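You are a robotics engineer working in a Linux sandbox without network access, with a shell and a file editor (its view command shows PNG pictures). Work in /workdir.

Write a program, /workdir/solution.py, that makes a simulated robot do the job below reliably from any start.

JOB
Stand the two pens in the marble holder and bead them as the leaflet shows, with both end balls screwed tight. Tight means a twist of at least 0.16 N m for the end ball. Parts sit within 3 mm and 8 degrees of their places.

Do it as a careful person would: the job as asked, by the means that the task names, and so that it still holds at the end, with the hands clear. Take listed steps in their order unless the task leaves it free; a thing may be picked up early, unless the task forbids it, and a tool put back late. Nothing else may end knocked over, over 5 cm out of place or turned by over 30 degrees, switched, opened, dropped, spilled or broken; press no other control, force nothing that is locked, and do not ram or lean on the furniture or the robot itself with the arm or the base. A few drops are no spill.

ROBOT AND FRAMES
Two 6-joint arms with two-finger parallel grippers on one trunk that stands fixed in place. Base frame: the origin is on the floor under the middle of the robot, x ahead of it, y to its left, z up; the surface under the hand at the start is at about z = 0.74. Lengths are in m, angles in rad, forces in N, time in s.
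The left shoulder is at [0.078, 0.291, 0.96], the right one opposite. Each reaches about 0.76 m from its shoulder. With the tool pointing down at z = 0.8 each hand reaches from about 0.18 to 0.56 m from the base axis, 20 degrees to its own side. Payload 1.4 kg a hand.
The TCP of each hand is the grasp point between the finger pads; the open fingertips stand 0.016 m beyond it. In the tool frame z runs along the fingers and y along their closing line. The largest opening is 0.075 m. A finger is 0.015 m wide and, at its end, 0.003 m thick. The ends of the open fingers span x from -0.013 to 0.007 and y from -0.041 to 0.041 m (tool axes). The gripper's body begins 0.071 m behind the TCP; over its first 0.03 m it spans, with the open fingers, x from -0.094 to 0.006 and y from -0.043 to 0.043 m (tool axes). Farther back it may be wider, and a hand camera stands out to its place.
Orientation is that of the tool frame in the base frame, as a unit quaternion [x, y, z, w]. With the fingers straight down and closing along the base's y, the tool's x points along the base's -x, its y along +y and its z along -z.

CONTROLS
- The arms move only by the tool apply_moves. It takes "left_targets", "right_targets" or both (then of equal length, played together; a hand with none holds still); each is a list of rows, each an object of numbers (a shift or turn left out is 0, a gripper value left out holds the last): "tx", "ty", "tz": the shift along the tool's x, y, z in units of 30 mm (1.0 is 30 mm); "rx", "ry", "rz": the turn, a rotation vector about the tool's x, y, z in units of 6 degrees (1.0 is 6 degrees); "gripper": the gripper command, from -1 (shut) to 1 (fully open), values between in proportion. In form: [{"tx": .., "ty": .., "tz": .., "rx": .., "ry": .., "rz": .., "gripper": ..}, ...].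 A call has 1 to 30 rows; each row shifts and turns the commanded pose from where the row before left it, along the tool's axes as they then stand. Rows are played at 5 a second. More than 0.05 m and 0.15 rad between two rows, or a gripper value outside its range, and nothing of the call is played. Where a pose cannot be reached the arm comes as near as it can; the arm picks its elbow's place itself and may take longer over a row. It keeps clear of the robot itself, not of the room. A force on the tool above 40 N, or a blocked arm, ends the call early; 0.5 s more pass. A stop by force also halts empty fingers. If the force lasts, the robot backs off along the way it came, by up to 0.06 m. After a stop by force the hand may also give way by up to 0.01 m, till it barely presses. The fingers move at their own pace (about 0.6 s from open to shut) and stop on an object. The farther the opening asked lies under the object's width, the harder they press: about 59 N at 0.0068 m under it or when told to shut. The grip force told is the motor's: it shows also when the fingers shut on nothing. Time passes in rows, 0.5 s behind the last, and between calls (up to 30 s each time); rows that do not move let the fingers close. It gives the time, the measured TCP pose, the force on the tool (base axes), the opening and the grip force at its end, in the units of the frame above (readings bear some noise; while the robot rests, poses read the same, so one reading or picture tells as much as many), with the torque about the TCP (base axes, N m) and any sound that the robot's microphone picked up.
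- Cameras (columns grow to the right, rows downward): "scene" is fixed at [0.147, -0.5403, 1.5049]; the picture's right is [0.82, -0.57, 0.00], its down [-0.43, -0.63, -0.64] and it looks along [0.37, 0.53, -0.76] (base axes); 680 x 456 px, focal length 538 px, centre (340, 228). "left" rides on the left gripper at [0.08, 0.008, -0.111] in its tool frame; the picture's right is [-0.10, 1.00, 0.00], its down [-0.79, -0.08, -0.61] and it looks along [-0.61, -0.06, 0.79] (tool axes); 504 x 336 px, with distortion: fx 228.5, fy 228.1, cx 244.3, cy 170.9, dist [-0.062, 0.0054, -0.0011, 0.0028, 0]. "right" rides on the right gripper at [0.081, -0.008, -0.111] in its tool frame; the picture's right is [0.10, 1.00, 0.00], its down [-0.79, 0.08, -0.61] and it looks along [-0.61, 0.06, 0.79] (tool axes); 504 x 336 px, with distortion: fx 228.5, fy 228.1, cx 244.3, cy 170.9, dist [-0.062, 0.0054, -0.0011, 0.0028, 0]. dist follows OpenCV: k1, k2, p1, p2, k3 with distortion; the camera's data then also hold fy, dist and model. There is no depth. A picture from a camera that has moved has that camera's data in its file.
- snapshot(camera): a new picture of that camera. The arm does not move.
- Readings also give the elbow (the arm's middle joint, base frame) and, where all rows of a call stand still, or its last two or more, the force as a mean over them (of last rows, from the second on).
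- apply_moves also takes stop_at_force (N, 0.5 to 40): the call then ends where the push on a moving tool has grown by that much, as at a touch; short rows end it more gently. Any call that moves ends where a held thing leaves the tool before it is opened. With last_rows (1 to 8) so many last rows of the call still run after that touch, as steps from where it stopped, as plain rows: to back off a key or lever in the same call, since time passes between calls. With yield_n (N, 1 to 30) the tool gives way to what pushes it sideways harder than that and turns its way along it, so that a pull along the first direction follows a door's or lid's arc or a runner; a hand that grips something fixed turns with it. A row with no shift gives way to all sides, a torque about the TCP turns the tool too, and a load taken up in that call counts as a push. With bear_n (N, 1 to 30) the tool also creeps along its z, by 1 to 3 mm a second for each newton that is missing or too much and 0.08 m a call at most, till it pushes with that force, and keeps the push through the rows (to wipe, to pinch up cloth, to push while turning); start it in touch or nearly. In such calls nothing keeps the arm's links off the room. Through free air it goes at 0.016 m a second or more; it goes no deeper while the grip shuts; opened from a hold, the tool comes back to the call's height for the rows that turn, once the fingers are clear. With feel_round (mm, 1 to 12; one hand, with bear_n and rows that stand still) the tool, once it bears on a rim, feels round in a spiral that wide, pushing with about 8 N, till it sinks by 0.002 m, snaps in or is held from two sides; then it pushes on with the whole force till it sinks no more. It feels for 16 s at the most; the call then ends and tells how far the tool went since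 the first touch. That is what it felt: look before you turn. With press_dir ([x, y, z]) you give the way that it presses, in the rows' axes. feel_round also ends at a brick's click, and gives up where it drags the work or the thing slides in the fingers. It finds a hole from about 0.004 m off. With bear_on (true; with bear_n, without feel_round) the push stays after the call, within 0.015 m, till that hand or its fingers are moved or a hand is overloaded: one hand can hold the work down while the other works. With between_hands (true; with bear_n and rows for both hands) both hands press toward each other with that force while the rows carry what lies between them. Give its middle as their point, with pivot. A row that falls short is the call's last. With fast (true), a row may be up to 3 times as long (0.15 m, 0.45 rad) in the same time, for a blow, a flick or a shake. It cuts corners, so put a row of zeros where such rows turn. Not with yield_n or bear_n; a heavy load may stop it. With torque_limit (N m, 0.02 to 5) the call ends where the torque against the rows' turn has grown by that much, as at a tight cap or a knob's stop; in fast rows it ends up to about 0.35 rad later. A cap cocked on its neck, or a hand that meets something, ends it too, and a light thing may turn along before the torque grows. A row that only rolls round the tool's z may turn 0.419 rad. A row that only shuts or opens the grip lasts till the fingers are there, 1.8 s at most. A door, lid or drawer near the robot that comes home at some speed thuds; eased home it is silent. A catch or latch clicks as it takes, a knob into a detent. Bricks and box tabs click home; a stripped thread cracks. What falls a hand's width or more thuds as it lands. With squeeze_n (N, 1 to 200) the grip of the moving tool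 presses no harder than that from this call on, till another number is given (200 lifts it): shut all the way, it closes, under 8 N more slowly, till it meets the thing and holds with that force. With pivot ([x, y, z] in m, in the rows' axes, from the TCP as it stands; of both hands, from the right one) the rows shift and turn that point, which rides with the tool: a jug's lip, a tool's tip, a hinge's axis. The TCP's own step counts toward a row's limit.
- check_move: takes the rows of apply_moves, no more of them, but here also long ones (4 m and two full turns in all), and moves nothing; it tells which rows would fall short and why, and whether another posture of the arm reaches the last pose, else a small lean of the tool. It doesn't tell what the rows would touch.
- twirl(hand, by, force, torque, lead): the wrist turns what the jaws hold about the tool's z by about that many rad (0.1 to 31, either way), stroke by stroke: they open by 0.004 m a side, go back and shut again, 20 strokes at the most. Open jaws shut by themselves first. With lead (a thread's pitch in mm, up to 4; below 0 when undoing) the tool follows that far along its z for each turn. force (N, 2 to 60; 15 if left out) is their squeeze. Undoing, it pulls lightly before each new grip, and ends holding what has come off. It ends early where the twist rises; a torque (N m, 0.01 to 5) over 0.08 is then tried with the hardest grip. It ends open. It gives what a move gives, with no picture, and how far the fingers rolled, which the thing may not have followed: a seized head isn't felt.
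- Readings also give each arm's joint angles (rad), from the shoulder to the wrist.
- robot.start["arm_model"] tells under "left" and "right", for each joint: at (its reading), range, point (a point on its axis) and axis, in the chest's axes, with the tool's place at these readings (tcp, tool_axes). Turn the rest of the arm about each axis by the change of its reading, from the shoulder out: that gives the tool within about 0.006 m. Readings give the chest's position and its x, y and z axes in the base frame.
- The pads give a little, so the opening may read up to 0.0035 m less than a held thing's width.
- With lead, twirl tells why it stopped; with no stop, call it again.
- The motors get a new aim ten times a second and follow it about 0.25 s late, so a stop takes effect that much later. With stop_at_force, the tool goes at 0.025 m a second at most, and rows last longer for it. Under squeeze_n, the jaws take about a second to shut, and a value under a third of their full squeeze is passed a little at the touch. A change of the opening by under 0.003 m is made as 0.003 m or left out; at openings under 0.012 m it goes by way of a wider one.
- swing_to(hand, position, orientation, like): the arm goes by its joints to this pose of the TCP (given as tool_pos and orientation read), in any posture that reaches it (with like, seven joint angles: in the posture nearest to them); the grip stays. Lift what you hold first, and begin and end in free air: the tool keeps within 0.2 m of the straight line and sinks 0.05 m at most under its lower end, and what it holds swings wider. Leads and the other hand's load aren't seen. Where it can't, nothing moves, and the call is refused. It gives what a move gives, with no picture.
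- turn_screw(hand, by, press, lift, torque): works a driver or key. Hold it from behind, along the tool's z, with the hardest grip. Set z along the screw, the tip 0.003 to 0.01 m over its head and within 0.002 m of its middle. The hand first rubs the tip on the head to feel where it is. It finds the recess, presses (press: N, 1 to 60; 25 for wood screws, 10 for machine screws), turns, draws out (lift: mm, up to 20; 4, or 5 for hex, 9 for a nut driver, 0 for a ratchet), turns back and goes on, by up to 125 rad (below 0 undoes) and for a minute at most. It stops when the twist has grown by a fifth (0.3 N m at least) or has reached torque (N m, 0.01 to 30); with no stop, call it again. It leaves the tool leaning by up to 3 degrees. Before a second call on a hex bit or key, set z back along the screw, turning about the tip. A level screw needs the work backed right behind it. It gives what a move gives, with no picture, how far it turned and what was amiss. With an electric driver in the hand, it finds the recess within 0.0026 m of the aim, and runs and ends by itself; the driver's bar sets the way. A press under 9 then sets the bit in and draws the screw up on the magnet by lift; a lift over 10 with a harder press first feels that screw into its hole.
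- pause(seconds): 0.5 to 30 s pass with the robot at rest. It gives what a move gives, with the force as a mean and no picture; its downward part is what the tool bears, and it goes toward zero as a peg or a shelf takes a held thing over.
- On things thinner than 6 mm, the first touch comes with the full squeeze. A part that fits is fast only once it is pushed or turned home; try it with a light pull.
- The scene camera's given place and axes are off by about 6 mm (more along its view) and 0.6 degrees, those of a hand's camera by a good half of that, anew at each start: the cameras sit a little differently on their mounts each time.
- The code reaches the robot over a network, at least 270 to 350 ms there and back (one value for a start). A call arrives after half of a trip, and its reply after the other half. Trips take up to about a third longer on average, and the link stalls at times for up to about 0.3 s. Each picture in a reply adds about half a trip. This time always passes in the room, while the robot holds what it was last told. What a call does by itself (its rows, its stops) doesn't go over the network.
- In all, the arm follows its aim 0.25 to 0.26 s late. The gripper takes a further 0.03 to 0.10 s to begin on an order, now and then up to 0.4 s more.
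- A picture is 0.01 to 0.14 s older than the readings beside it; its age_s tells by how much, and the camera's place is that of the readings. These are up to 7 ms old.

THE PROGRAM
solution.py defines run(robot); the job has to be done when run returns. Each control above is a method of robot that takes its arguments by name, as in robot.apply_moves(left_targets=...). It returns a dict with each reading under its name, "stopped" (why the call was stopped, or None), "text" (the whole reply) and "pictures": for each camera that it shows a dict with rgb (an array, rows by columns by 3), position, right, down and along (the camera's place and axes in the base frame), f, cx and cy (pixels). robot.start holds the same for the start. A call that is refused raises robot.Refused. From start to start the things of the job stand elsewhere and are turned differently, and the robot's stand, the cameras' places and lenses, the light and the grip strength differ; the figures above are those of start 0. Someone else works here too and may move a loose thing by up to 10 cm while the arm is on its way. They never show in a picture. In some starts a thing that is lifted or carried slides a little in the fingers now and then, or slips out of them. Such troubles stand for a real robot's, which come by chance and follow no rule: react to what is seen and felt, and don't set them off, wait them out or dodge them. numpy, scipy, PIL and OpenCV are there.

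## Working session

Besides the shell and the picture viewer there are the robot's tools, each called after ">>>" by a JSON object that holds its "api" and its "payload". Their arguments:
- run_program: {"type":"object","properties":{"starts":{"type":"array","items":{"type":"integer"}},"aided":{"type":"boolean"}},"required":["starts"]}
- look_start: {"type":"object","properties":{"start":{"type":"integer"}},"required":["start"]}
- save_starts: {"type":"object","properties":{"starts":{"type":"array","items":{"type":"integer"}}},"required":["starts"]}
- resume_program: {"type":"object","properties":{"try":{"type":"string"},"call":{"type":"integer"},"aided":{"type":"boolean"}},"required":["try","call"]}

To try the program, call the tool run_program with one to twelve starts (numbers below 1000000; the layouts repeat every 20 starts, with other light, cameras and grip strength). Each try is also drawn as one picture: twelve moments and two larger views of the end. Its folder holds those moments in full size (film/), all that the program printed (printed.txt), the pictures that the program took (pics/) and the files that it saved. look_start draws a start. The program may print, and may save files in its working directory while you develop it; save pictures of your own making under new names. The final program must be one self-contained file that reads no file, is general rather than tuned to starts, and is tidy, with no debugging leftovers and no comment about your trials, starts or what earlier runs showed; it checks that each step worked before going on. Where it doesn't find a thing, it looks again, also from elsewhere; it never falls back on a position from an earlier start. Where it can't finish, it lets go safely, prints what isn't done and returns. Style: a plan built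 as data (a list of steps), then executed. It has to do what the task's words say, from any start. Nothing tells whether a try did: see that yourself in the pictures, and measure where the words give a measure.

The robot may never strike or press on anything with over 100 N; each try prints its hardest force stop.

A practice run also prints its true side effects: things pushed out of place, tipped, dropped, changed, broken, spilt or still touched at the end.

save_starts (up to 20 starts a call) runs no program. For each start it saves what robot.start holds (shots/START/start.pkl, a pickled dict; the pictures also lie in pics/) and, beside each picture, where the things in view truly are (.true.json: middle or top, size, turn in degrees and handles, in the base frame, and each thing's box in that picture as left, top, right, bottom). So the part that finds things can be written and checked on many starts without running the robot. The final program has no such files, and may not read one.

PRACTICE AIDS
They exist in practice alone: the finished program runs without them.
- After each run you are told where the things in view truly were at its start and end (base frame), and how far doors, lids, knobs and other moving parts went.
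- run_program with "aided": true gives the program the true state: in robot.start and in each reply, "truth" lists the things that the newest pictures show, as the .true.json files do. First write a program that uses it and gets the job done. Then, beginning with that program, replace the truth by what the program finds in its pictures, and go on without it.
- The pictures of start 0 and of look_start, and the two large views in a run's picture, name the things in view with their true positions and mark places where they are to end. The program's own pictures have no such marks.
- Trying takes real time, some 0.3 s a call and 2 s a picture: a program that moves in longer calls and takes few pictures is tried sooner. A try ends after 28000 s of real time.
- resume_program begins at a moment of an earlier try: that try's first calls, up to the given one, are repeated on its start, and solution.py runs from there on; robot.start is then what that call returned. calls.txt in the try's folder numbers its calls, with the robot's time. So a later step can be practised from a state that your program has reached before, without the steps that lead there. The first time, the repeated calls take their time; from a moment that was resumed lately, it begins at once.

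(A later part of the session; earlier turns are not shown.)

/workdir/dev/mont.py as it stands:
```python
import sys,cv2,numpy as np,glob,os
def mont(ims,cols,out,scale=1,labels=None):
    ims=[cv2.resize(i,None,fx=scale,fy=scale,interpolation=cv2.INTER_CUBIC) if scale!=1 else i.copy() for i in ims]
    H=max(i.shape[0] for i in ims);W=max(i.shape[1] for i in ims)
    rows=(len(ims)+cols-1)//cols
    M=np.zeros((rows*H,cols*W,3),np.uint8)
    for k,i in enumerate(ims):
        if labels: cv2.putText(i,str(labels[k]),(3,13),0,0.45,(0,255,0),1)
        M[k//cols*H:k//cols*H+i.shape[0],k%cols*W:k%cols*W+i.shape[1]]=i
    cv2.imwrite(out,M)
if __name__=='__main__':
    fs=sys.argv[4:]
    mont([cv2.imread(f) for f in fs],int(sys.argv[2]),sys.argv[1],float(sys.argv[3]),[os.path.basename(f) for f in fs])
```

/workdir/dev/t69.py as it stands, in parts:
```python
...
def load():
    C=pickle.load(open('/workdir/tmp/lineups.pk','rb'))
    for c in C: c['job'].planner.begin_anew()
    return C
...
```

View /workdir/tmp/a.png

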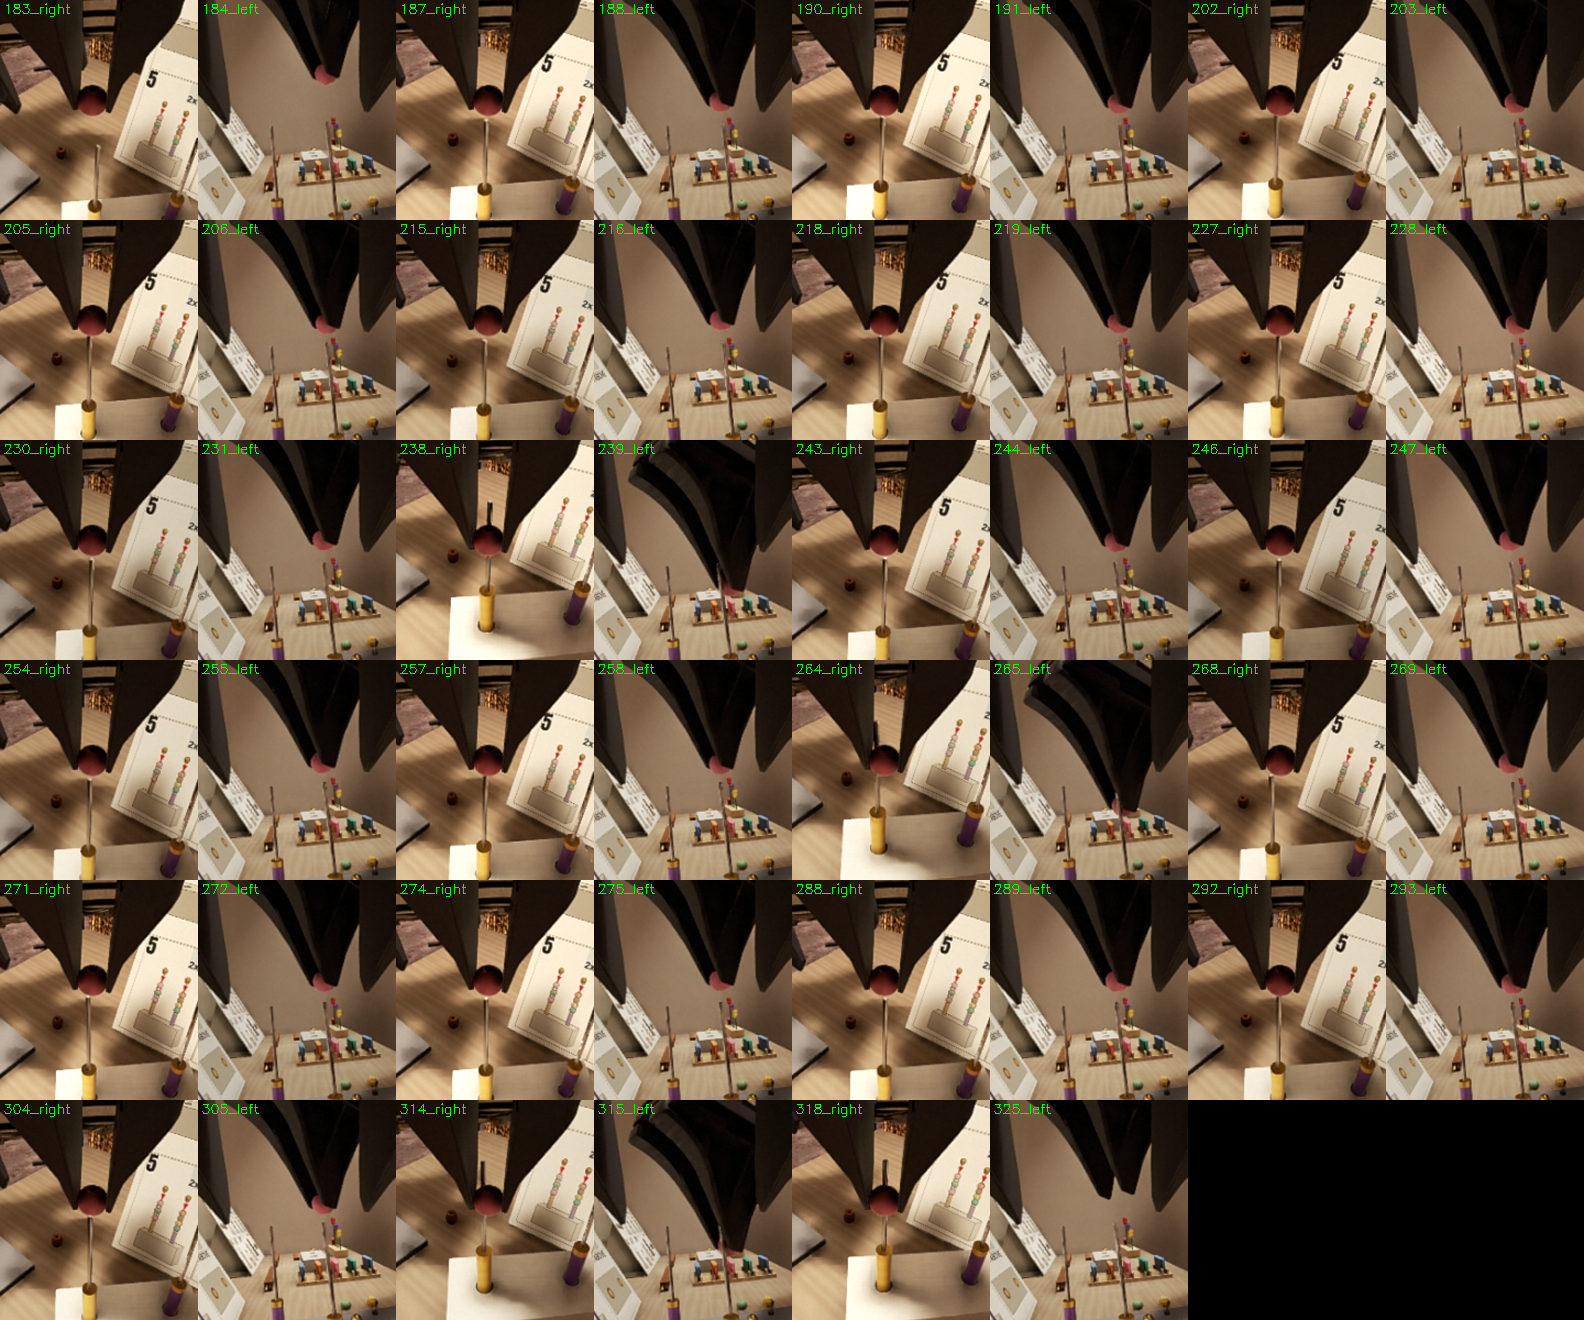

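```bash
cd /workdir/dev; ls ../runs/068_start792/pics/*.png | xargs -n1 basename | awk -F_ '$1>=150 && $1<=190' | tr '\n' ' '; python3 - <<'E'
import cv2,glob,os,numpy as np
from mont import mont
P='../runs/068_start792/pics/'
def crop(n,box,g=1.0):
    f=glob.glob(P+f'{n:03d}_*.png')[0]
    im=cv2.imread(f)[::-1,::-1]
    x0,y0,x1,y1=box
    im=(255*(im[y0:y1,x0:x1]/255.)**g).astype(np.uint8)
    return np.ascontiguousarray(im),os.path.basename(f)[:-4]
L=[crop(n,(215,140,295,220),0.6) for n in (183,238,264,314,318,365,372)]
L+=[crop(n,(245,135,325,215),0.7) for n in (188,305,366,373)]+[crop(n,(265,190,345,270),0.7) for n in (239,265,315)]
mont([a for a,b in L],5,'/workdir/tmp/a.png',3.8,[b for a,b in L])
E
```

```text
156_right.png 159_right.png 161_right.png 166_right.png 168_right.png 183_right.png 184_left.png 187_right.png 188_left.png 190_right.png 
```

View /workdir/tmp/a.png

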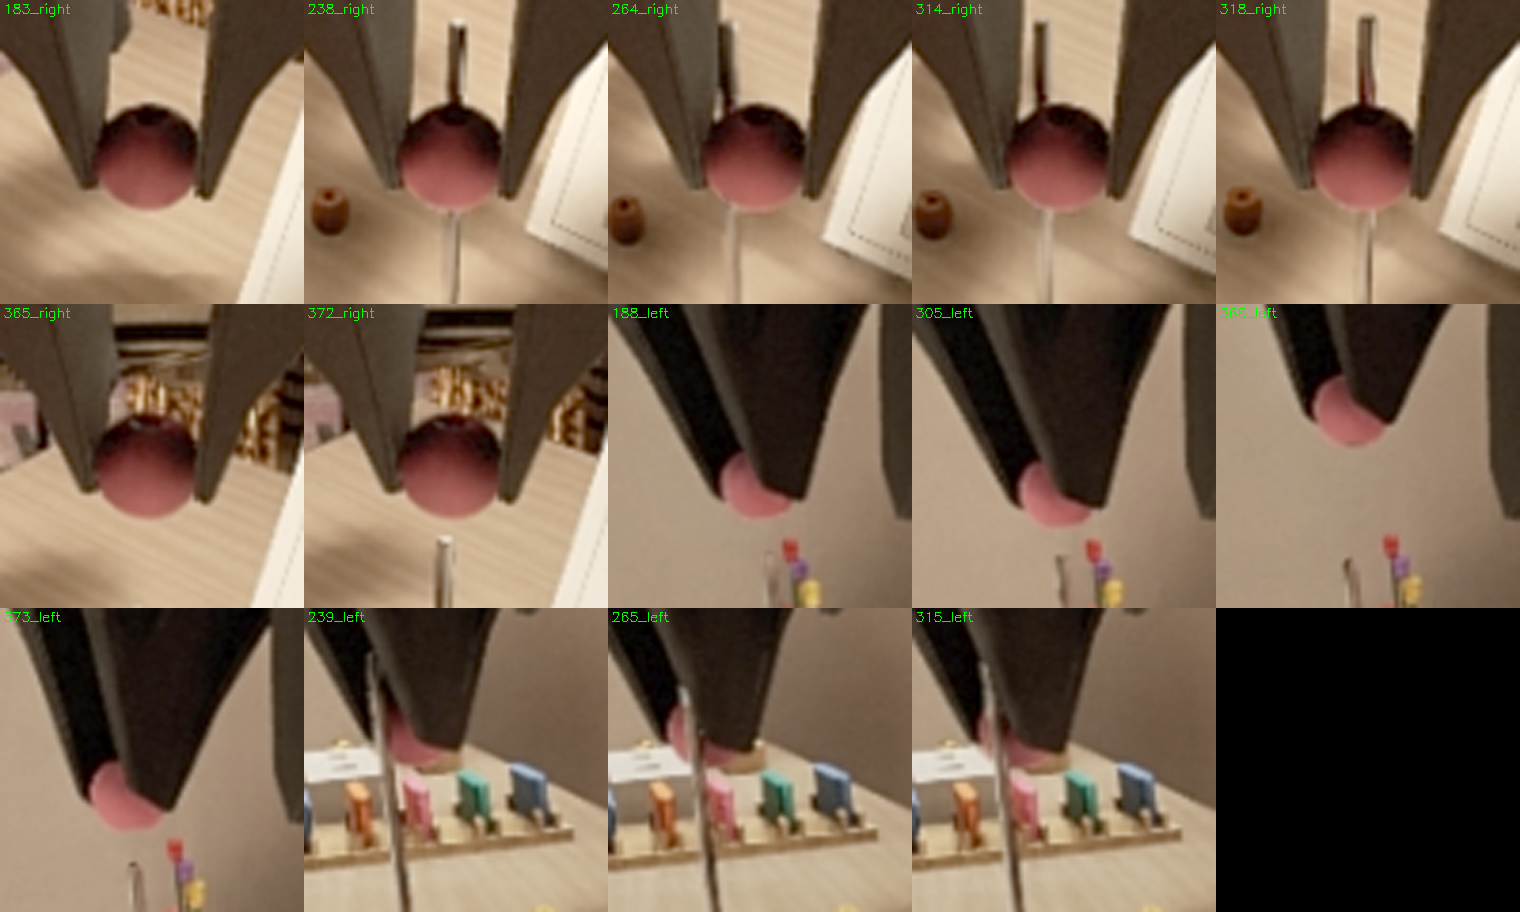

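```bash
cd /workdir/dev; cat go.sh; cat final.py; ls; cat build.py 2>/dev/null | head -80; cat devlog.py
```

```text
#!/bin/bash
# builds the program; go.sh [arguments for shim.run]
cd /workdir/dev; python3 -c "import build; build.module()" || exit 1
cat > /workdir/solution.py <<F
import sys; sys.path[:0]=['/workdir/dev']
import shim
def run(robot): shim.run(robot,$1)
F
"builds the self-contained solution.py: the sources without their notes"
import ast,build
src=build.source(); lines=src.split('\n'); drop=set()
for node in ast.walk(ast.parse(src)):
    if isinstance(node,ast.Expr) and isinstance(node.value,ast.Call) and getattr(node.value.func,'id','')=='note': drop|=set(range(node.lineno-1,node.end_lineno))
    if isinstance(node,ast.FunctionDef) and node.name=='note': drop|=set(range(node.lineno-3,node.end_lineno))
out='\n'.join(l for i,l in enumerate(lines) if i not in drop)
tree=ast.parse(out); assert 'note(' not in out.replace('note_mount(','')
# names that are set or imported but never used
used={n.id for n in ast.walk(tree) if isinstance(n,ast.Name) and isinstance(n.ctx,ast.Load)}|{n.attr for n in ast.walk(tree) if isinstance(n,ast.Attribute) and isinstance(n.ctx,ast.Load)}
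for n in ast.walk(tree):
    if isinstance(n,(ast.FunctionDef,ast.ClassDef)) and n.name not in used and not n.name.startswith('__') and n.name!='run': print('unused def',n.name)
    if isinstance(n,ast.alias) and (n.asname or n.name) not in used: print('unused import',n.name)
    if isinstance(n,ast.Attribute) and isinstance(n.ctx,ast.Store) and n.attr not in used: print('unused attr',n.attr)
    if isinstance(n,ast.FunctionDef):
        loads={m.id for m in ast.walk(n) if isinstance(m,ast.Name) and isinstance(m.ctx,ast.Load)}
        for m in ast.walk(n):
            name=m.id if isinstance(m,ast.Name) and isinstance(m.ctx,ast.Store) else m.arg if isinstance(m,ast.arg) else None
            if name and name not in loads and not name.startswith('_') and name!='self': print('unused in',n.name,name)
for n in tree.body:
    for m in ast.walk(n) if isinstance(n,ast.Assign) else ():
        if isinstance(m,ast.Name) and isinstance(m.ctx,ast.Store) and m.id not in used and m.id!='_': print('unused const',m.id)
import builtins
stored={n.id for n in ast.walk(tree) if isinstance(n,ast.Name) and isinstance(n.ctx,ast.Store)}|{n.arg for n in ast.walk(tree) if isinstance(n,ast.arg)}|{n.name for n in ast.walk(tree) if isinstance(n,(ast.FunctionDef,ast.ClassDef,ast.ExceptHandler))}|{n.asname or n.name for n in ast.walk(tree) if isinstance(n,ast.alias)}
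print('undefined',{n.id for n in ast.walk(tree) if isinstance(n,ast.Name)}-stored-set(dir(builtins)))
print('lines',out.count('\n'),'long',[i+1 for i,l in enumerate(out.split('\n')) if len(l)>120])
open('/workdir/solution.py','w').write(out)
__pycache__
aik.py
build.py
cal0.py
cal_0.pkl
cal_14.pkl
cal_15.pkl
cal_7.pkl
cases.py
choose.py
ck.py
collect.py
data.py
devlog.py
e1.py
e2.py
e3.py
e4.py
e5.py
e6.py
ed.py
fake.py
final.py
fing.py
go.sh
gt.py
hyst.py
last.py
lib.py
mont.py
pics.py
probe.py
probe2.py
probe3.py
probe4.py
prog.py
prog045.py
replay.py
selfc.py
selfc2.py
shim.py
shots.py
showlog.py
survey0.py
sv.py
sweep.py
t1.py
t10.py
t100.py
t101.py
t102.py
t103.py
t104.py
t105.py
t106.py
t107.py
t108.py
t109.py
t11.py
t110.py
t111.py
t112.py
t113.py
t114.py
t115.py
t116.py
t117.py
t118.py
t119.py
t12.py
t120.py
t121.py
t122.py
t123.py
t124.py
t125.py
t126.py
t127.py
t128.py
t129.py
t13.py
t130.py
t14.py
t15.py
t16.py
t17.py
t18.py
t19.py
t2.py
t20.py
t21.py
t22.py
t23.py
t24.py
t25.py
t26.py
t27.py
t28.py
t29.py
t3.py
t30.py
t31.py
t32.py
t33.py
t34.py
t35.py
t36.py
t37.py
t38.py
t39.py
t4.py
t40.py
t41.py
t42.py
t43.py
t44.py
t45.py
t46.py
t47.py
t48.py
t49.py
t5.py
t50.py
t51.py
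t52.py
t53.py
t54.py
t55.py
t56.py
t57.py
t58.py
t59.py
t6.py
t60.py
t61.py
t62.py
t63.py
t64.py
t65.py
t66.py
t67.py
t68.py
t69.py
t7.py
t70.py
t71.py
t72.py
t73.py
t74.py
t75.py
t76.py
t77.py
t78.py
t79.py
t8.py
t80.py
t81.py
t82.py
t83.py
t84.py
t85.py
t86.py
t87.py
t90.py
t91.py
t92.py
t93.py
t94.py
t95.py
t96.py
t97.py
t98.py
tips.py
tr.py
tries.py
tt.py
xb.py
xb2.py
zoom.py
import glob
def source(): return ''.join(open(f).read() for f in sorted(glob.glob('/workdir/src/p*.py')))
def module():
    import sys,importlib
    s=source(); p='/workdir/dev/prog.py'
    try: same=open(p).read()==s
    except OSError: same=False
    if not same: open(p,'w').write(s)
    return importlib.import_module('prog')
import pickle,os
class Logged:
    "records every call for offline replay"
    def __init__(s,robot):
        s._r=robot; s.start=robot.start; s.Refused=robot.Refused; s._f=open('log.pk','wb'); s.n=0; s.clock=0; s.last=robot.start; s.truth=robot.start.get('truth'); s._put(('start',{},robot.start))
    def _put(s,x): pickle.dump(x,s._f); s._f.flush()
    def __getattr__(s,name):
        def f(**k):
            s.n+=1
            try: r=getattr(s._r,name)(**k)
            except s._r.Refused as e: s._put((name,k,str(e))); raise
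            s._put((name,k,r))
            s.clock=r.get('clock',s.clock)
            if 'truth' in r: s.truth=r['truth']
            return r
        return f
def records(run):
    with open(f'/workdir/runs/{run}/log.pk','rb') as f:
        while True:
            try: yield pickle.load(f)
            except (EOFError,pickle.UnpicklingError): return
```

```bash
cd /workdir; grep -n "^def \|^class \|    def " src/p4_scene.py src/p6_look.py src/p2a_view.py src/p2b_maps.py | cut -c1-150
```

```text
src/p4_scene.py:8:class Kind:
src/p4_scene.py:16:    def __post_init__(self):
src/p4_scene.py:21:    def rest_height(self, axis):
src/p4_scene.py:67:class Bead:
src/p4_scene.py:75:    def kind(self):
src/p4_scene.py:79:    def middle(self):
src/p4_scene.py:82:    def boxes(self):
src/p4_scene.py:87:class Pen:
src/p4_scene.py:96:    def at(self, along):
src/p4_scene.py:99:    def stack_top(self):
src/p4_scene.py:102:    def seats(self):
src/p4_scene.py:109:    def lowering(self, name):
src/p4_scene.py:113:    def boxes(self):
src/p4_scene.py:120:    def stations(self):
src/p4_scene.py:131:def pen_outline(stations, middles, axes, eye):
src/p4_scene.py:138:def rectangle_outline(half_x, half_y, height):
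src/p4_scene.py:144:def placed(*outlines):
src/p4_scene.py:148:    def at_poses(poses, _eye):
src/p4_scene.py:163:def fit_outline(views, outline, start, steps, screens=(), first=2, paired=False):
src/p4_scene.py:176:def box_round(patch, height):
src/p4_scene.py:182:def tone_miss(tones, kind):
src/p4_scene.py:188:class Scene:
src/p4_scene.py:191:    def __init__(self, calibration):
src/p4_scene.py:197:    def holder_pose(self):
src/p4_scene.py:200:    def hole(self, side):
src/p4_scene.py:203:    def set_holder(self, pose):
src/p4_scene.py:210:    def obstacles(self, *but):
src/p4_scene.py:218:    def without(self, thing):
src/p4_scene.py:228:    def holder_at(self, pose, finished=False):
src/p4_scene.py:240:    def needed_beads(self):
src/p4_scene.py:243:    def doubles(self, bead):
src/p4_scene.py:247:    def drop_doubles(self, bead):
src/p4_scene.py:253:    def screens(self, *but):
src/p4_scene.py:258:    def floor_at(self, point):
src/p4_scene.py:268:    def find_holder(self, views, area=WORK_AREA):
src/p4_scene.py:287:    def track_holder(self, view, least=0.27):
src/p4_scene.py:295:    def find_furnishing(self, views):
src/p4_scene.py:321:    def find_boards(self, views, tones, points):
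src/p4_scene.py:330:    def on_table(self, points, margin):
src/p4_scene.py:333:    def leaflet_gap(self, points):
src/p4_scene.py:340:    def find_pen(self, name, views, area=WORK_AREA, known=None):
src/p4_scene.py:364:    def fit_pen(self, pen, views, step):
src/p4_scene.py:369:        def pose_of(changes):
src/p4_scene.py:377:    def rod_fit(self, pen, views):
src/p4_scene.py:389:    def barrel_tint(self, pen, views):
src/p4_scene.py:395:    def find_beads(self, views, names, area=WORK_AREA):
src/p4_scene.py:430:    def add_bead(self, name, place):
src/p4_scene.py:434:    def new_mark(self, place):
src/p4_scene.py:438:    def fit_axis(self, bead, views):
src/p4_scene.py:446:        def pose_of(poses):
src/p4_scene.py:450:        def score(poses):
src/p4_scene.py:475:    def outline_in_sight(self, view, bead, least=0.7):
src/p4_scene.py:488:    def sight(self, view, bead, search):
src/p4_scene.py:500:def sideways(view, point):
src/p4_scene.py:505:def fit_lean(view, pen, along, screens, reach, lean=0.04):
src/p4_scene.py:515:def fit_held_pen(view, name, spot, axis, hinge):
src/p4_scene.py:520:    def score(changes):
src/p4_scene.py:534:def fingers_hide(arm, eye, points):
src/p4_scene.py:545:def fit_bead(view, name, middle, axis, search):
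src/p4_scene.py:554:def finger_outline(view, hand):
src/p4_scene.py:571:def fit_hand(view, hand, kind, middle, axis):
src/p4_scene.py:580:    def score(changes):
src/p4_scene.py:592:def fit_gripped_bead(view, hand, kind, middle, axis):
src/p4_scene.py:601:    def score(changes):
src/p4_scene.py:612:def hole_score(view, middles, axes, kind):
src/p4_scene.py:625:def has_tint(view, points, tone):
src/p4_scene.py:634:def tint_share(view, points, kind):
src/p4_scene.py:638:def pen_tints(view, pen, screens, reach=0.006):
src/p4_scene.py:660:def bead_lead(view, pen, screens):
src/p4_scene.py:670:def note(*words):
src/p6_look.py:8:class Observer:
src/p6_look.py:11:    def __init__(self, robot):
src/p6_look.py:19:    def obstacles(self, *but):
src/p6_look.py:22:    def route(self, arm, q):
src/p6_look.py:27:    def go(self, arm, q, pace=FAST):
src/p6_look.py:33:    def park(self, arm):
src/p6_look.py:38:    def park_both(self):
src/p6_look.py:46:    def open_wide(self, arm):
src/p6_look.py:50:    def snap(self, arm):
src/p6_look.py:56:    def look(self, arm, *but):
src/p6_look.py:65:    def look_at(self, target, distance, elevation=1.0, earlier=(), *but):
src/p6_look.py:78:    def survey(self):
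src/p6_look.py:91:    def make_sense_of(self, views):
src/p6_look.py:119:    def tidy_up(self):
src/p6_look.py:123:    def look_round(self, target, distance, count, *but):
src/p6_look.py:129:    def search(self, what, near, find):
src/p6_look.py:141:    def check_holder(self):
src/p6_look.py:157:    def confirm(self, pen, camera):
src/p6_look.py:173:    def locate_pen(self, name):
src/p6_look.py:186:    def examine(self, bead):
src/p6_look.py:209:    def locate_bead(self, name, wanted_at):
src/p6_look.py:222:    def new_bead(self, name, views, area):
src/p6_look.py:235:    def search_bead(self, name):
src/p2a_view.py:26:def climb(score, start, steps, rounds=5, first=2):
src/p2a_view.py:36:def circle(count):
src/p2a_view.py:40:def pick_pixels(image, pixels):
src/p2a_view.py:49:class View:
src/p2a_view.py:52:    def __init__(self, arm, other, picture):
src/p2a_view.py:63:    def place(self):
src/p2a_view.py:66:    def pixels(self, local):
src/p2a_view.py:77:    def project(self, points):
src/p2a_view.py:80:    def ray_to(self, points):
src/p2a_view.py:84:    def open_area(self):
src/p2a_view.py:95:    def clear_area(self):
src/p2a_view.py:104:    def shows(self, points, screens=()):
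src/p2a_view.py:111:    def tones(self, blur):
src/p2a_view.py:115:    def tone_of(self, colours):
src/p2a_view.py:118:    def shades(self, tone):
src/p2a_view.py:124:    def sharp(self):
src/p2a_view.py:127:    def forget(self):
src/p2a_view.py:133:def fit_mount(views):
src/p2a_view.py:154:def edge_score(view, points, normals, gap=1.0, weights=1.0, paired=False):
src/p2a_view.py:169:def solid_outline(profile, axis, toward, count=32):
src/p2a_view.py:178:def measure(view, middle, outline, search, weights=1.0):
src/p2b_maps.py:11:def area_grid(height, area=WORK_AREA, spacing=CELL):
src/p2b_maps.py:17:def table_tone(views):
src/p2b_maps.py:24:def tone_map(views, points, screens=()):
src/p2b_maps.py:37:def likeness(tones, tone, spread):
src/p2b_maps.py:41:def matches(evidence, points, template, yaws, count=1):
src/p2b_maps.py:60:def patches(mask, points, least):
src/p2b_maps.py:67:def smoothed(mask, operation, span):
src/p2b_maps.py:71:def frame_template(half_x, half_y, rim):
src/p2b_maps.py:78:def blob_map(view, points, screens=()):
src/p2b_maps.py:91:    def ring(image, millimetres, count):
src/p2b_maps.py:106:def peaks(image, least, span):
src/p2b_maps.py:112:def find_blobs(view):
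src/p2b_maps.py:120:def shared_blobs(views, points, screens):
```

```bash
cd /workdir; cat dev/shim.py; sed -n 495,675p src/p4_scene.py; sed -n 60,130p src/p4_scene.py; sed -n 150,200p src/p2a_view.py; sed -n 160,175p src/p4_scene.py; cat dev/replay.py
```

```text
"runs the built program with a log of all calls, its notes saved, and a checkpoint before each step"
import sys; sys.path[:0]=['/workdir/dev']
import numpy as np, time, traceback, pickle, glob
import prog
from devlog import Logged
def fmt(w):
    if isinstance(w,(float,np.floating)): return '%.3g'%w
    if isinstance(w,np.ndarray): return '['+' '.join('%.4g'%round(float(x),3 if np.abs(w).max()<1.01 else 1) for x in w.ravel())+']'
    return str(w)
def run(robot,resume=None,last=99,hook=None,cases=True,fresh=None):
    if fresh:
        from devlog import records
        robot.start.update(arm_model=next(records(fresh))[2]['arm_model'],pictures={c:robot.snapshot(camera=c)['pictures'][c] for c in('left','right')})
    r=Logged(robot); f=open('notes.txt','w'); t0=time.process_time()
    def note(*w): w[0] is None or f.write('%d %.0f '%(r.n,r.clock)+' '.join(map(fmt,w))+'\n'); f.flush()
    prog.note=note
    prog.print=lambda *a:(print(*[str(x)[:90] for x in a]),note('PRINT',*[str(x)[:110] for x in a]))
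    attempt=prog.Job.attempt; plan=list(prog.PLAN); first=0
    if resume:
        first=resume[1]; job,r.n=pickle.load(open('/workdir/runs/%s/step%02d.pk'%resume,'rb')); job.motion.robot=r
        prog.Job.__new__=lambda cls,*a:job
        prog.Job.__init__=lambda *a:None
    prog.PLAN[:]=plan[first:last+1]; count=[first]
    def wrapped(s,step):
        s.tidy_up(); s.motion.robot=None; pickle.dump((s,r.n),open('step%02d.pk'%count[0],'wb')); s.motion.robot=r
        note('CHECKPOINT',count[0],'cpu %.0f'%(time.process_time()-t0)); count[0]+=1
        if hook: hook(s,count[0]-1)
        return attempt(s,step)
    prog.Job.attempt=wrapped
    snap=prog.Job.snap
    def snapped(s,arm):
        v=snap(s,arm); who=sys._getframe(1)
        while who.f_code.co_name.startswith('<'): who=who.f_back
        if cases and who.f_code.co_name not in('survey','look'):
            class P(pickle.Pickler):
                def persistent_id(p,o): return 0 if (isinstance(o,prog.View) and o is not v) or o is r else None
            P(open('case%04d.pk'%r.n,'wb')).dump(dict(job=s,view=v,who=who.f_code.co_name,step=plan[count[0]-1].arguments,truth=r.truth))
        return v
    prog.Job.snap=snapped
    try: prog.run(r)
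    except Exception: open('error.txt','w').write(traceback.format_exc()); print(traceback.format_exc()[-250:])
    note('END cpu %.0f'%(time.process_time()-t0))
            return False
        bead.mark.sightings.append((view, view.ray_to(found), 0.4))
        return True


def sideways(view, point):
    """The level direction across the line of sight."""
    return unit(np.cross(UP, point - view.eye))


def fit_lean(view, pen, along, screens, reach, lean=0.04):
    """How far across the line of sight a point of a nearly upright pen truly lies, and the fit."""
    stations, side, count = pen.stations(), sideways(view, pen.middle), int(reach / 0.0006)
    points, normals = pen_outline(stations, pen.middle, pen.axis, view.eye)
    levers = np.tile([np.ones_like(stations[0]), stations[0] - along], 2)
    change, fit = fit_outline([view], lambda changes, _: (points + (changes @ levers)[..., None] * side, normals),
                              np.zeros(2), [0.0006, lean / count], screens, count, True)
    return change[0], fit


def fit_held_pen(view, name, spot, axis, hinge):
    """The axis of a pen that may have turned between the pads about the gripped spot, and the fit."""
    stations, side = Pen(name, spot, axis).stations(), np.cross(hinge, axis)
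    barrel = np.linspace(CONE_END, COLLAR - 0.008, 20)[:, None]

    def score(changes):
        axes = turn(changes[:, :1] * hinge) @ axis
        middles = spot + changes[:, 1:] * side - PEN_GRIP * axes
        points, normals = pen_outline(stations, middles, axes, view.eye)
        tones = pick_pixels(view.sharp, view.project(middles[:, None] + barrel * axes[:, None]))
        return (edge_score(view, points, normals, 1.5, view.shows(points), True)
                + 0.3 * likeness(tones[..., :2], *np.array(PEN_TONES[name])[:, :2]).mean(-1))

    options = np.stack(grid(degrees_from(-60, 60, 0.6), np.arange(-0.004, 0.0045, 0.001)), -1)
    start = options[np.argmax(np.concatenate([score(part) for part in np.array_split(options, 8)]))]
    change, fit = climb(score, start, [0.005, 0.0005], 1)
    return turn(change[0] * hinge) @ axis, fit


def fingers_hide(arm, eye, points):
    """Whether one of an arm's fingers is between the eye and points that lie between its pads."""
    tcp, axes = arm.pose()
    eye, points = (eye - tcp) @ axes, (points - tcp) @ axes
    hidden = np.zeros(len(points), bool)
    for plane in np.sign(eye[1]) * (arm.width / 2 + np.array([0.0, 0.004])) if abs(eye[1]) > 0.02 else ():
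        x, _, z = (points + ((plane - points[:, 1]) / (eye[1] - points[:, 1]))[:, None] * (eye - points)).T
        hidden |= (z < 0.0165) & (x < 0.007) & (x > -0.008 - 0.65 * (0.016 - z))
    return hidden


def fit_bead(view, name, middle, axis, search):
    """Where across the line of sight a bead lies that is near this place and in plain view, or None."""
    points, normals = solid_outline(KINDS[name].profile, axis, unit(view.eye - middle))
    found, fit = measure(view, middle, (points, normals), search)
    share = tint_share(view, found + 0.7 * points, KINDS[name])
    note("bead", name, view.arm.name, 1, fit, share, (found - middle) * 1e3)
    return found if fit > 0.25 and share > 0.4 else None


def finger_outline(view, hand):
    """Points and normals of the outline of a hand's fingertips, as the other hand's camera sees them."""
    tcp, axes = hand.pose()
    fingers = [tcp + ((FINGER_END + [0, hand.width / 2, 0]) * [1, side, 1]) @ axes.T for side in (1, -1)]
    outline = []
    for finger, other in (fingers, fingers[::-1]):
        hull = cv2.convexHull(view.project(finger), returnPoints=False).ravel()
        cover = cv2.convexHull(view.project(other))
        for start, end in finger[[pair for pair in zip(hull, np.roll(hull, -1)) if FINGER_END[pair, 2].max() > 0],]:
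            normal = unit(np.cross(end - start, start - view.eye))
            normal *= np.sign(dot(normal, start - finger.mean(0)))
            points = start + np.arange(0.0008, norm(end - start) - 0.0005, 0.0015)[:, None] * unit(end - start)
            outline += [(point, normal) for point in points
                        if cv2.pointPolygonTest(cover, view.project(point + 0.0015 * normal).tolist(), False) < 0]
    return np.swapaxes(outline, 0, 1)


def fit_hand(view, hand, kind, middle, axis):
    """How far across the line of sight the other hand's dark fingers, with a bead between them, truly lie."""
    toward, pixel = unit(view.eye - middle), PIXEL * norm(view.eye - middle)
    edges, outward = finger_outline(view, hand)
    free = (norm(np.cross(edges - middle, toward)) > kind.width / 2 + 0.001) | (dot(edges - middle, toward) > 0)
    points, normals = solid_outline(kind.profile, axis, toward)
    seen, inner = ~fingers_hide(hand, view.eye, middle + points), middle + np.vstack([0.75 * points, 0.45 * points])
    inner, across = inner[~fingers_hide(hand, view.eye, inner)], frame_along(toward)[:, :2].T

    def score(changes):
        shifts = (changes @ across)[:, None]
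        dark, light = (pick_pixels(view.sharp, view.project((edges + way * pixel * outward)[free] + shifts))[..., 2]
                       for way in (-1.5, 1.5))
        return (((light - dark) / (np.abs(light - dark) + 0.2)).mean(-1)
                + edge_score(view, middle + points + shifts, normals, 1.5, seen)
                + 0.003 * has_tint(view, inner + shifts, kind.tone).sum(-1) - 1000 * dot(changes, changes))

    change, fit = climb(score, [0, 0], [pixel, pixel], 2, int(0.009 / pixel))
    return change @ across, fit


def fit_gripped_bead(view, hand, kind, middle, axis):
    """Where a bead lies between the other hand's fingers, in a view that has been fitted to these."""
    tcp, axes = hand.pose()
    pixel, sight = PIXEL * norm(view.eye - middle), unit(((middle - tcp) @ axes - hand.mount()[0]) * [1, 0, 1])
    ways = np.array([sight, np.cross(sight, [0, 1, 0])]) @ axes.T
    edges, outward = finger_outline(view, hand)
    finger = np.median(pick_pixels(view.sharp, view.project(edges - 2.5 * pixel * outward)), 0)
    outline, normals = solid_outline(kind.profile, axis, unit(view.eye - middle))

    def score(changes):
        points = middle + (changes @ ways)[:, None] + outline
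        seen = ~fingers_hide(hand, view.eye, points.reshape(-1, 3)).reshape(len(changes), -1)
        inner, outer = (pick_pixels(view.sharp, view.project(points + way * pixel * normals)) for way in (-1.1, 1.1))
        step = norm(inner - outer)
        no_finger = np.clip(((inner - finger)[..., 2] + norm((inner - finger)[..., :2])) / 0.3 - 0.5, 0, 1)
        return (seen * (no_finger * step / (step + 0.2) - 0.3)).mean(-1) - changes**2 @ [1500, 10000]

    return middle + climb(score, [0, 0], [0.0007, 0.0005], 2, 8)[0] @ ways


def hole_score(view, middles, axes, kind):
    """How much darker than all round it the mouth of a bead's hole is, for many poses."""
    facing = dot(axes, unit(view.eye - middles))
    outward = axes * np.sign(facing)[..., None]
    first = unit(np.cross(outward, [0.3, 0.5, 0.01]))
    ring = circle(8)[:, :2] @ np.stack([first, np.cross(outward, first)], -2)
    mouths = (middles + (kind.foot - 0.0004) * outward)[..., None, :]
    around, inside = (pick_pixels(view.sharp, view.project(points))[..., 2] for points in (
        mouths + 0.0042 * ring - 0.0008 * outward[..., None, :], mouths + 0.0008 * ring))
    contrast = np.sort(around, -1)[..., 1:4].mean(-1) - inside.mean(-1)
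    return np.maximum(contrast / (np.abs(contrast) + 0.1), -0.3) * np.clip(np.abs(facing) / 0.25 - 0.5, 0, 1)


def has_tint(view, points, tone):
    """Which of these points have the tint of a tone, in whatever light or shade they lie."""
    tones, shades = pick_pixels(view.sharp, view.project(points)), view.shades(tone)
    tint = np.stack([np.interp(tones[..., 2], shades[:, 2], shades[:, k]) for k in (0, 1)], -1)
    tints = np.array([tint, (tint + tone[:2]) / 2])
    along = np.clip(dot(tones[..., :2], tints) / dot(tints, tints), 0.6, 1.5)[..., None] * tints
    return (norm(tones[..., :2] - along) < 0.1 + 0.15 * norm(along)).any(0)


def tint_share(view, points, kind):
    return has_tint(view, points, kind.tone).sum() / max(len(points), 1)


def pen_tints(view, pen, screens, reach=0.006):
    """For a standing pen's barrel and each of its beads: the share of it that has the right tint.

    The pen is shifted to where that fits best. Parts that are hidden get NaN.
    """
    side, toward = sideways(view, pen.middle), unit(view.eye - pen.middle)
    up = unit(np.cross(toward, side)) * np.sign(np.cross(toward, side)[2])
    front = unit(toward * [1, 1, 0])
    parts = [(-0.008, 0.012, BARREL_RADIUS, PEN_TONES[pen.name][0])]
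    parts += [(seat, 0.35 * KINDS[name].foot, KINDS[name].width / 2, KINDS[name].tone)
              for name, seat in zip(pen.beads, pen.seats())]
    across, along = (values[:, None] for values in grid(np.linspace(-0.5, 0.5, 5), np.linspace(-1, 1, 3)))
    shifts = np.stack(grid(np.arange(-reach, reach + 1e-4, 0.001), np.arange(-0.004, 0.0041, 0.001)), -1) @ [side, up]
    shares = np.full((len(parts), len(shifts)), np.nan)
    for share, (middle, half, radius, tone) in zip(shares, parts):
        points = pen.at(middle + half * along) + radius * (across * side + 0.9 * front)
        seen = view.shows(points, screens)
        if seen.mean() > 0.5:
            share[:] = has_tint(view, points[seen] + shifts[:, None], tone).mean(-1)
    return shares[:, np.argmax(np.nansum(shares, 0) - 10 * norm(shifts))]


def bead_lead(view, pen, screens):
    """How much more clearly a picture shows the outline of a standing pen's newest bead than the bare rod."""
    seat, side = pen.seats()[-1], sideways(view, pen.middle)
    middle = pen.at(seat) + fit_lean(view, pen, seat, screens, 0.009)[0] * side
    along, normals = np.tile(np.linspace(-0.001, 0.003, 5), 2)[:, None], np.repeat([side, -side], 5, 0)
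    rod = middle + along * UP + ROD_RADIUS * normals + np.linspace(-0.001, 0.001, 5)[:, None, None] * side
    outline = solid_outline(KINDS[pen.beads[-1]].profile, UP, unit(view.eye - middle))
    return measure(view, middle, outline, 0.002)[1] - edge_score(view, rod, normals, paired=True).max()


def note(*words):
    pass
BALL_LOOSE, BALL_TIGHT, THREAD_TURNS = 0.0865, 0.0835, 6.0
BARREL_RADIUS, ROD_RADIUS = 0.0055, 0.0015
ON_REST, ON_TABLE, STANDING = 0.758, TABLE + BARREL_RADIUS, 0.827
HOLE_DEPTH = HOLDER_TOP - STANDING - PEN_TIP


@dataclass(eq=False)
class Bead:
    """A loose bead or end ball. Its axis runs through the hole; a ball's points away from the collar."""
    name: str
    mark: Mark
    axis: np.ndarray = field(default_factory=UP.copy)
    handled: bool = False

    @property
    def kind(self):
        return KINDS[self.name]

    @property
    def middle(self):
        return self.mark.place

    def boxes(self):
        return [Box(self.middle, (0, 0, 0), radius=self.kind.width / 2)]


@dataclass(eq=False)
class Pen:
    """A pen. Its axis points to the rod's end; once it stands, it has a hole and takes beads."""
    name: str
    middle: np.ndarray
    axis: np.ndarray
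    hole: int = None
    beads: list = field(default_factory=list)
    turns: float = 0.0

    def at(self, along):
        return self.middle + along * self.axis

    def stack_top(self):
        return COLLAR + sum(KINDS[name].height for name in self.beads if name != "end ball")

    def seats(self):
        """How far along the pen the middle of each of its beads lies."""
        kinds = [KINDS[name] for name in self.beads]
        middles = COLLAR + np.cumsum([kind.height for kind in kinds]) - [kind.foot for kind in kinds]
        ball = np.interp(self.turns, [0, THREAD_TURNS], [BALL_LOOSE, BALL_TIGHT])
        return [ball if name == "end ball" else middle for name, middle in zip(self.beads, middles)]

    def lowering(self, name):
        """How far past the rod's end a bead's foot is brought before it is let go."""
        return 0.005 if name == "end ball" else min(0.028, ROD_END - self.stack_top() - 0.003)

    def boxes(self):
        parts = [(PEN_TIP + 0.005, COLLAR - 0.003, BARREL_RADIUS), (COLLAR, ROD_END, 0.003)]
        parts += [(COLLAR + 0.008, self.stack_top() - 0.006, 0.0105)] * bool(self.beads)
        parts += [(ROD_END, ROD_END + 0.006, 0.009)] * ("end ball" in self.beads)
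        return [Box(self.at((low + high) / 2), (0, 0, abs(high - low) / 2), frame_along(self.axis), radius)
                for low, high, radius in parts]

    def stations(self):
        """Where along the pen its outline can be seen, with the radius there."""
        first = HOLDER_TOP - STANDING if self.hole else PEN_TIP
        along = np.arange(first + 0.002, (COLLAR if "end ball" in self.beads else ROD_END) - 0.001, 0.002)
        along = along[(along < COLLAR - 0.001) | (along > self.stack_top() + 0.002)]
        radius = np.interp(along, [PEN_TIP, CONE_END, COLLAR, COLLAR + 0.0001],
                           [0.001, BARREL_RADIUS, BARREL_RADIUS, ROD_RADIUS])
        return (np.r_[along, np.add.outer(self.seats(), [-0.001, 0, 0.001]).ravel()],
                np.r_[radius, np.repeat([KINDS[name].profile[:, 1].max() for name in self.beads], 3)])


                                         outward).mean(-1), shift, [step] * 3, 3, reach)[0]
    return shift


def edge_score(view, points, normals, gap=1.0, weights=1.0, paired=False):
    """How sharply the tone changes across an outline, given as points and normals in space.

    If its two halves are paired as the sides of something long, the weaker side counts for both.
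    """
    rays = points - view.eye
    across = normals - rays * (dot(normals, rays) / dot(rays, rays))[..., None]
    across = unit(across) * (norm(rays) * PIXEL * gap)[..., None]
    inner, outer = (pick_pixels(view.sharp, view.project(points + way)) for way in (-across, across))
    step = norm(inner - outer)
    if paired:
        step = 0.2 * step + 0.8 * np.minimum(step, np.roll(step, step.shape[-1] // 2, -1))
    return (weights * step / (step + 0.2)).mean(-1)


def solid_outline(profile, axis, toward, count=32):
    """The outline of a small convex solid of revolution seen from a direction, about its middle."""
    ways = circle(count) @ frame_along(toward).T
    along = (axis @ ways.T)[..., None]
    support = (along * profile[:, 0] + np.sqrt(np.maximum(1 - along**2, 0)) * profile[:, 1]).max(-1)
    reach = support[..., None, :] / np.maximum(ways @ ways.T, 1e-3)
    return reach.min(-1)[..., None] * ways, ways[reach.argmin(-1)]


def measure(view, middle, outline, search, weights=1.0):
    """Shift an outline across the line of sight to where it fits best. Gives that place and the fit."""
    points, normals = outline
    across = frame_along(unit(view.eye - middle))[:, :2].T
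    step = 0.7 * PIXEL * norm(view.eye - middle)
    shift, fit = climb(lambda shifts: edge_score(
        view, middle + (shifts @ across)[:, None] + points, normals, weights=weights),
        [0, 0], [step, step], 2, int(search / step) + 1)
    return middle + shift @ across, fit
      for y in (LEAFLET_HALF[1], -LEAFLET_HALF[1])))


def fit_outline(views, outline, start, steps, screens=(), first=2, paired=False):
    """The pose at which outline(poses, eye) fits the pictures best, and how well it does."""
    shown = [(view, view.shows(outline(np.array(start), view.eye)[0], screens)) for view in views]
    shown = [(view, seen) for view, seen in shown if seen.mean() > 0.2]
    if not shown:
        return np.array(start), 0.0
    best = start
    for gap, scale, reach in ((1.5, 1.0, first), (1.0, 0.3, 2)):
        best, fit = climb(lambda poses: sum(edge_score(view, *outline(poses, view.eye), gap, seen, paired)
                                            for view, seen in shown), best, np.multiply(steps, scale), 2, reach)
    return best, fit / sum(seen.mean() for _, seen in shown)


"a robot that replays a log; raises End when the calls part from it"
from devlog import records
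class End(BaseException): pass
class Replay:
    class Refused(Exception): pass
    def __init__(s,run,strict=True):
        s.it=records(run); s.start=next(s.it)[2]; s.n=0; s.truth=s.start.get('truth'); s.strict=strict; s.last=s.start
    def __getattr__(s,name):
        def f(**k):
            try: n,kk,r=next(s.it)
            except StopIteration: raise End('log ended')
            s.n+=1
            if n!=name or sorted(k)!=sorted(kk) or (name=='snapshot' and k!=kk): raise End(f'call {s.n}: {name} {list(k)} against {n} {list(kk)}')
            if isinstance(r,str): raise s.Refused(r)
            if 'truth' in r: s.truth=r['truth']
            return r
        return f
```

```bash
cd /workdir/dev; ./go.sh "last=7"; cat /workdir/solution.py
```

```text
import sys; sys.path[:0]=['/workdir/dev']
import shim
def run(robot): shim.run(robot,last=7)
```

>>> {"api": "run_program", "payload": {"starts": [792], "aided": true}}

```text
start 792: the program ran to its end; ended at 416 s after 191 calls; force stops 0; side effects: none; picture: runs/069_start792/film.png
truly, at the start (base frame, m): marble pen holder middle [0.436, -0.062, 0.768], turned -48.0 degrees; beadable pen middle [0.238, -0.055, 0.758], turned 179.0 degrees; round bead middle [0.343, -0.015, 0.748], turned -155.0 degrees; disc bead middle [0.305, 0.163, 0.759], turned -93.0 degrees; melon bead middle [0.351, -0.308, 0.748], turned 51.0 degrees; disc bead middle [0.255, -0.191, 0.759], turned -87.0 degrees; round bead middle [0.348, 0.216, 0.748], turned 162.0 degrees; beadable pen middle [0.291, -0.057, 0.758], turned -1.0 degrees; round bead middle [0.351, 0.081, 0.758], turned 9.0 degrees; hexagon bead middle [0.302, -0.305, 0.748], turned 10.0 degrees; barrel bead middle [0.492, 0.082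, 0.748], turned -137.0 degrees; hexagon bead middle [0.176, -0.198, 0.748], turned -154.0 degrees; end ball middle [0.303, 0.216, 0.749], turned 34.0 degrees; end ball middle [0.356, -0.209, 0.759], turned 92.0 degrees; spare bead middle [0.241, 0.11, 0.763], turned -93.0 degrees; bead board middle [0.347, -0.215, 0.751], turned -87.0 degrees
truly, at the end (base frame, m): marble pen holder middle [0.436, -0.062, 0.768], turned -48.0 degrees; beadable pen middle [0.411, -0.035, 0.827], turned -85.0 degrees; round bead middle [0.411, -0.035, 0.844], turned 142.0 degrees; disc bead middle [0.305, 0.163, 0.759], turned -93.0 degrees; melon bead middle [0.351, -0.308, 0.748], turned 51.0 degrees; disc bead middle [0.255, -0.191, 0.759], turned -87.0 degrees; round bead middle [0.348, 0.216, 0.748], turned 162.0 degrees; beadable pen middle [0.46, -0.089, 0.827], turned -6.0 degrees; round bead middle [0.351, 0.081, 0.758], turned 9.0 degrees; hexagon bead middle [0.302, -0.305, 0.748], turned 10.0 degrees; hexagon bead middle [0.176, -0.198, 0.748], turned -154.0 degrees; end ball middle [0.356, -0.209, 0.759], turned 92.0 degrees; letter tile middle [0.278, -0.54, 0.769], turned -90.0 degrees; letter tile middle [0.324, -0.54, 0.769], turned -90.0 degrees; letter tile middle [0.232, -0.54, 0.769], turned -90.0 degrees; letter tile middle [0.37, -0.54, 0.769], turned -90.0 degrees
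Trouble: the pink round is no longer where it was.
Both pens stand beaded in the holder, with their end balls tight.
```

```bash
cd /workdir; cp tmp/solution_068.py solution.py; sed -n '/CHECKPOINT 7/,$p' runs/069_start792/notes.txt | cut -c1-170
```

```text
115 263 CHECKPOINT 7 cpu 30
115 263 STEP thread gold pink round 0
122 286 examined pink round [0.341 -0.018 0.748] [0 0 1] 0.147 2
122 286 fetch 0.000963 None
129 301 PRINT Trouble: the pink round is no longer where it was.
129 301 STEP thread gold pink round 0
135 316 track [-0.2 1.6 -1.1] 0.514
135 316 hardship 1.74
147 347 beads [('pink round', [0.2, 14.8, 17.1])]
151 354 examined pink round [0.318 -0.086 0.747] [0 0 1] 0.139 2
151 354 fetch 0.0654 None
165 375 picked pink round right [-0.4 -0 12.6] 16
165 375 watched 0.178 0.00017 29.6 3
168 384 rod right 0.6 0.422 [1]
169 384 rod left -2.23 0.51 [1]
172 387 bead pink round right 1 0.647 1 [-0.524 0.4 -0.272]
172 387 rod right 0.629 0.424 [1]
172 387 hand [-0.343 0.063 0.868] 1.15 [-0.531 -0.296 0.357]
172 387 rod left -1.41 0.514 [1]
172 387 line up [-1 0.1 1.7]
177 394 before [-0 -0 -5] [0.869 0.494 -0]
179 397 lowered -0.52 [0.8 0.8 0.9] [0.3 -0.3 -36.5]
180 397 bead pink round right 1 0.588 1 [-0.616 0.334 -0.415]
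180 397 rod right 0.607 0.475 [1]
180 397 through right 0.0194
181 397 hand [-0.358 -0.036 0.522] 1.13 [-0.559 -0.317 0.311]
181 397 rod left -1.73 0.565 [1]
181 397 through left -0.561
183 400 bead pink round right 1 0.593 1 [-0.546 0.382 -0.301]
183 400 rod right 4.76 0.469 [1]
183 400 through right -0.812
188 406 confirm left [1 1] False
191 416 PRINT Both pens stand beaded in the holder, with their end balls tight.
191 416 END cpu 37
```

```bash
cd /workdir/dev; cat ../runs/068_start792/pics/183_right.json; python3 - <<'E'
import cv2,glob,os,json,numpy as np
from mont import mont
P='../runs/068_start792/pics/'
for n in (156,159,161,166,168,183,184,187,188,190,202,203,215,216,227,228,238,239,264,265,304,305,314,315,318,351,353,365,366,372,373):
    f=glob.glob(P+f'{n:03d}_*.json')[0]; j=json.load(open(f))
    a=np.array(j['along']); print(os.path.basename(f),np.round(j['position'],4),'elev %.1f az %.1f'%(np.degrees(np.arcsin(-a[2])),np.degrees(np.arctan2(a[1],a[0]))))
ims=[];lab=[]
for n in (156,159,161,166,168,351):
    f=glob.glob(P+f'{n:03d}_*.png')[0]
    ims.append(np.ascontiguousarray(cv2.imread(f)[::-1,::-1][110:290,150:370]));lab.append(os.path.basename(f))
mont(ims,3,'/workdir/tmp/a.png',2.3,lab)
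E
```

```text
{"position": [0.3071, -0.0959, 1.035], "right": [-0.5377, 0.8431, 0.0081], "down": [0.4423, 0.2739, 0.8541], "along": [0.7179, 0.4628, -0.5202], "f": 228.5, "cx": 244.3, "cy": 170.9, "fy": 228.1, "dist": [-0.062, 0.0054, -0.0011, 0.0028, 0], "model": "radial", "age_s": 0.028}156_right.json [ 0.4732 -0.2809  0.8746] elev 2.1 az 91.9
159_right.json [0.4108 0.0123 0.9129] elev 46.0 az 151.5
161_right.json [ 0.3113 -0.1591  0.8574] elev 16.1 az 107.1
166_right.json [0.2311 0.0241 0.9006] elev 33.0 az -17.0
168_right.json [0.2296 0.024  0.8618] elev 32.6 az -17.3
183_right.json [ 0.3071 -0.0959  1.035 ] elev 31.3 az 32.8
184_left.json [0.4429 0.1743 0.9083] elev -7.5 az -91.5
187_right.json [ 0.3111 -0.0991  1.0144] elev 32.1 az 33.1
188_left.json [0.443  0.1742 0.9084] elev -7.5 az -91.5
190_right.json [ 0.3086 -0.1004  1.0121] elev 31.5 az 33.1
202_right.json [ 0.3075 -0.1001  1.013 ] elev 32.0 az 32.6
203_left.json [0.4431 0.1742 0.9085] elev -7.6 az -91.5
215_right.json [ 0.3092 -0.098   1.0149] elev 31.9 az 32.7
216_left.json [0.4431 0.1742 0.9085] elev -7.6 az -91.5
227_right.json [ 0.307  -0.0985  1.0115] elev 31.9 az 32.8
228_left.json [0.4431 0.1742 0.9084] elev -7.6 az -91.6
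238_right.json [ 0.3082 -0.0989  0.9807] elev 33.1 az 33.0
239_left.json [0.4431 0.1742 0.9084] elev -7.6 az -91.6
264_right.json [ 0.3093 -0.1024  0.9781] elev 32.1 az 33.0
265_left.json [0.4431 0.1742 0.9084] elev -7.6 az -91.6
304_right.json [ 0.3125 -0.0955  1.0126] elev 32.1 az 32.7
305_left.json [0.4431 0.1741 0.9084] elev -7.6 az -91.6
314_right.json [ 0.3078 -0.0995  0.9788] elev 32.5 az 32.9
315_left.json [0.4431 0.1741 0.9084] elev -7.6 az -91.6
318_right.json [ 0.305  -0.0958  0.9788] elev 32.7 az 32.9
351_right.json [0.263  0.1182 0.8802] elev 20.9 az 53.0
353_right.json [0.2617 0.1162 0.842 ] elev 20.8 az 52.6
365_right.json [ 0.2985 -0.1048  1.0113] elev 21.7 az 32.4
366_left.json [0.4403 0.1716 0.9104] elev -7.0 az -91.7
372_right.json [ 0.3017 -0.1018  0.9915] elev 21.4 az 32.6
373_left.json [0.4404 0.1716 0.9105] elev -7.0 az -91.7
```

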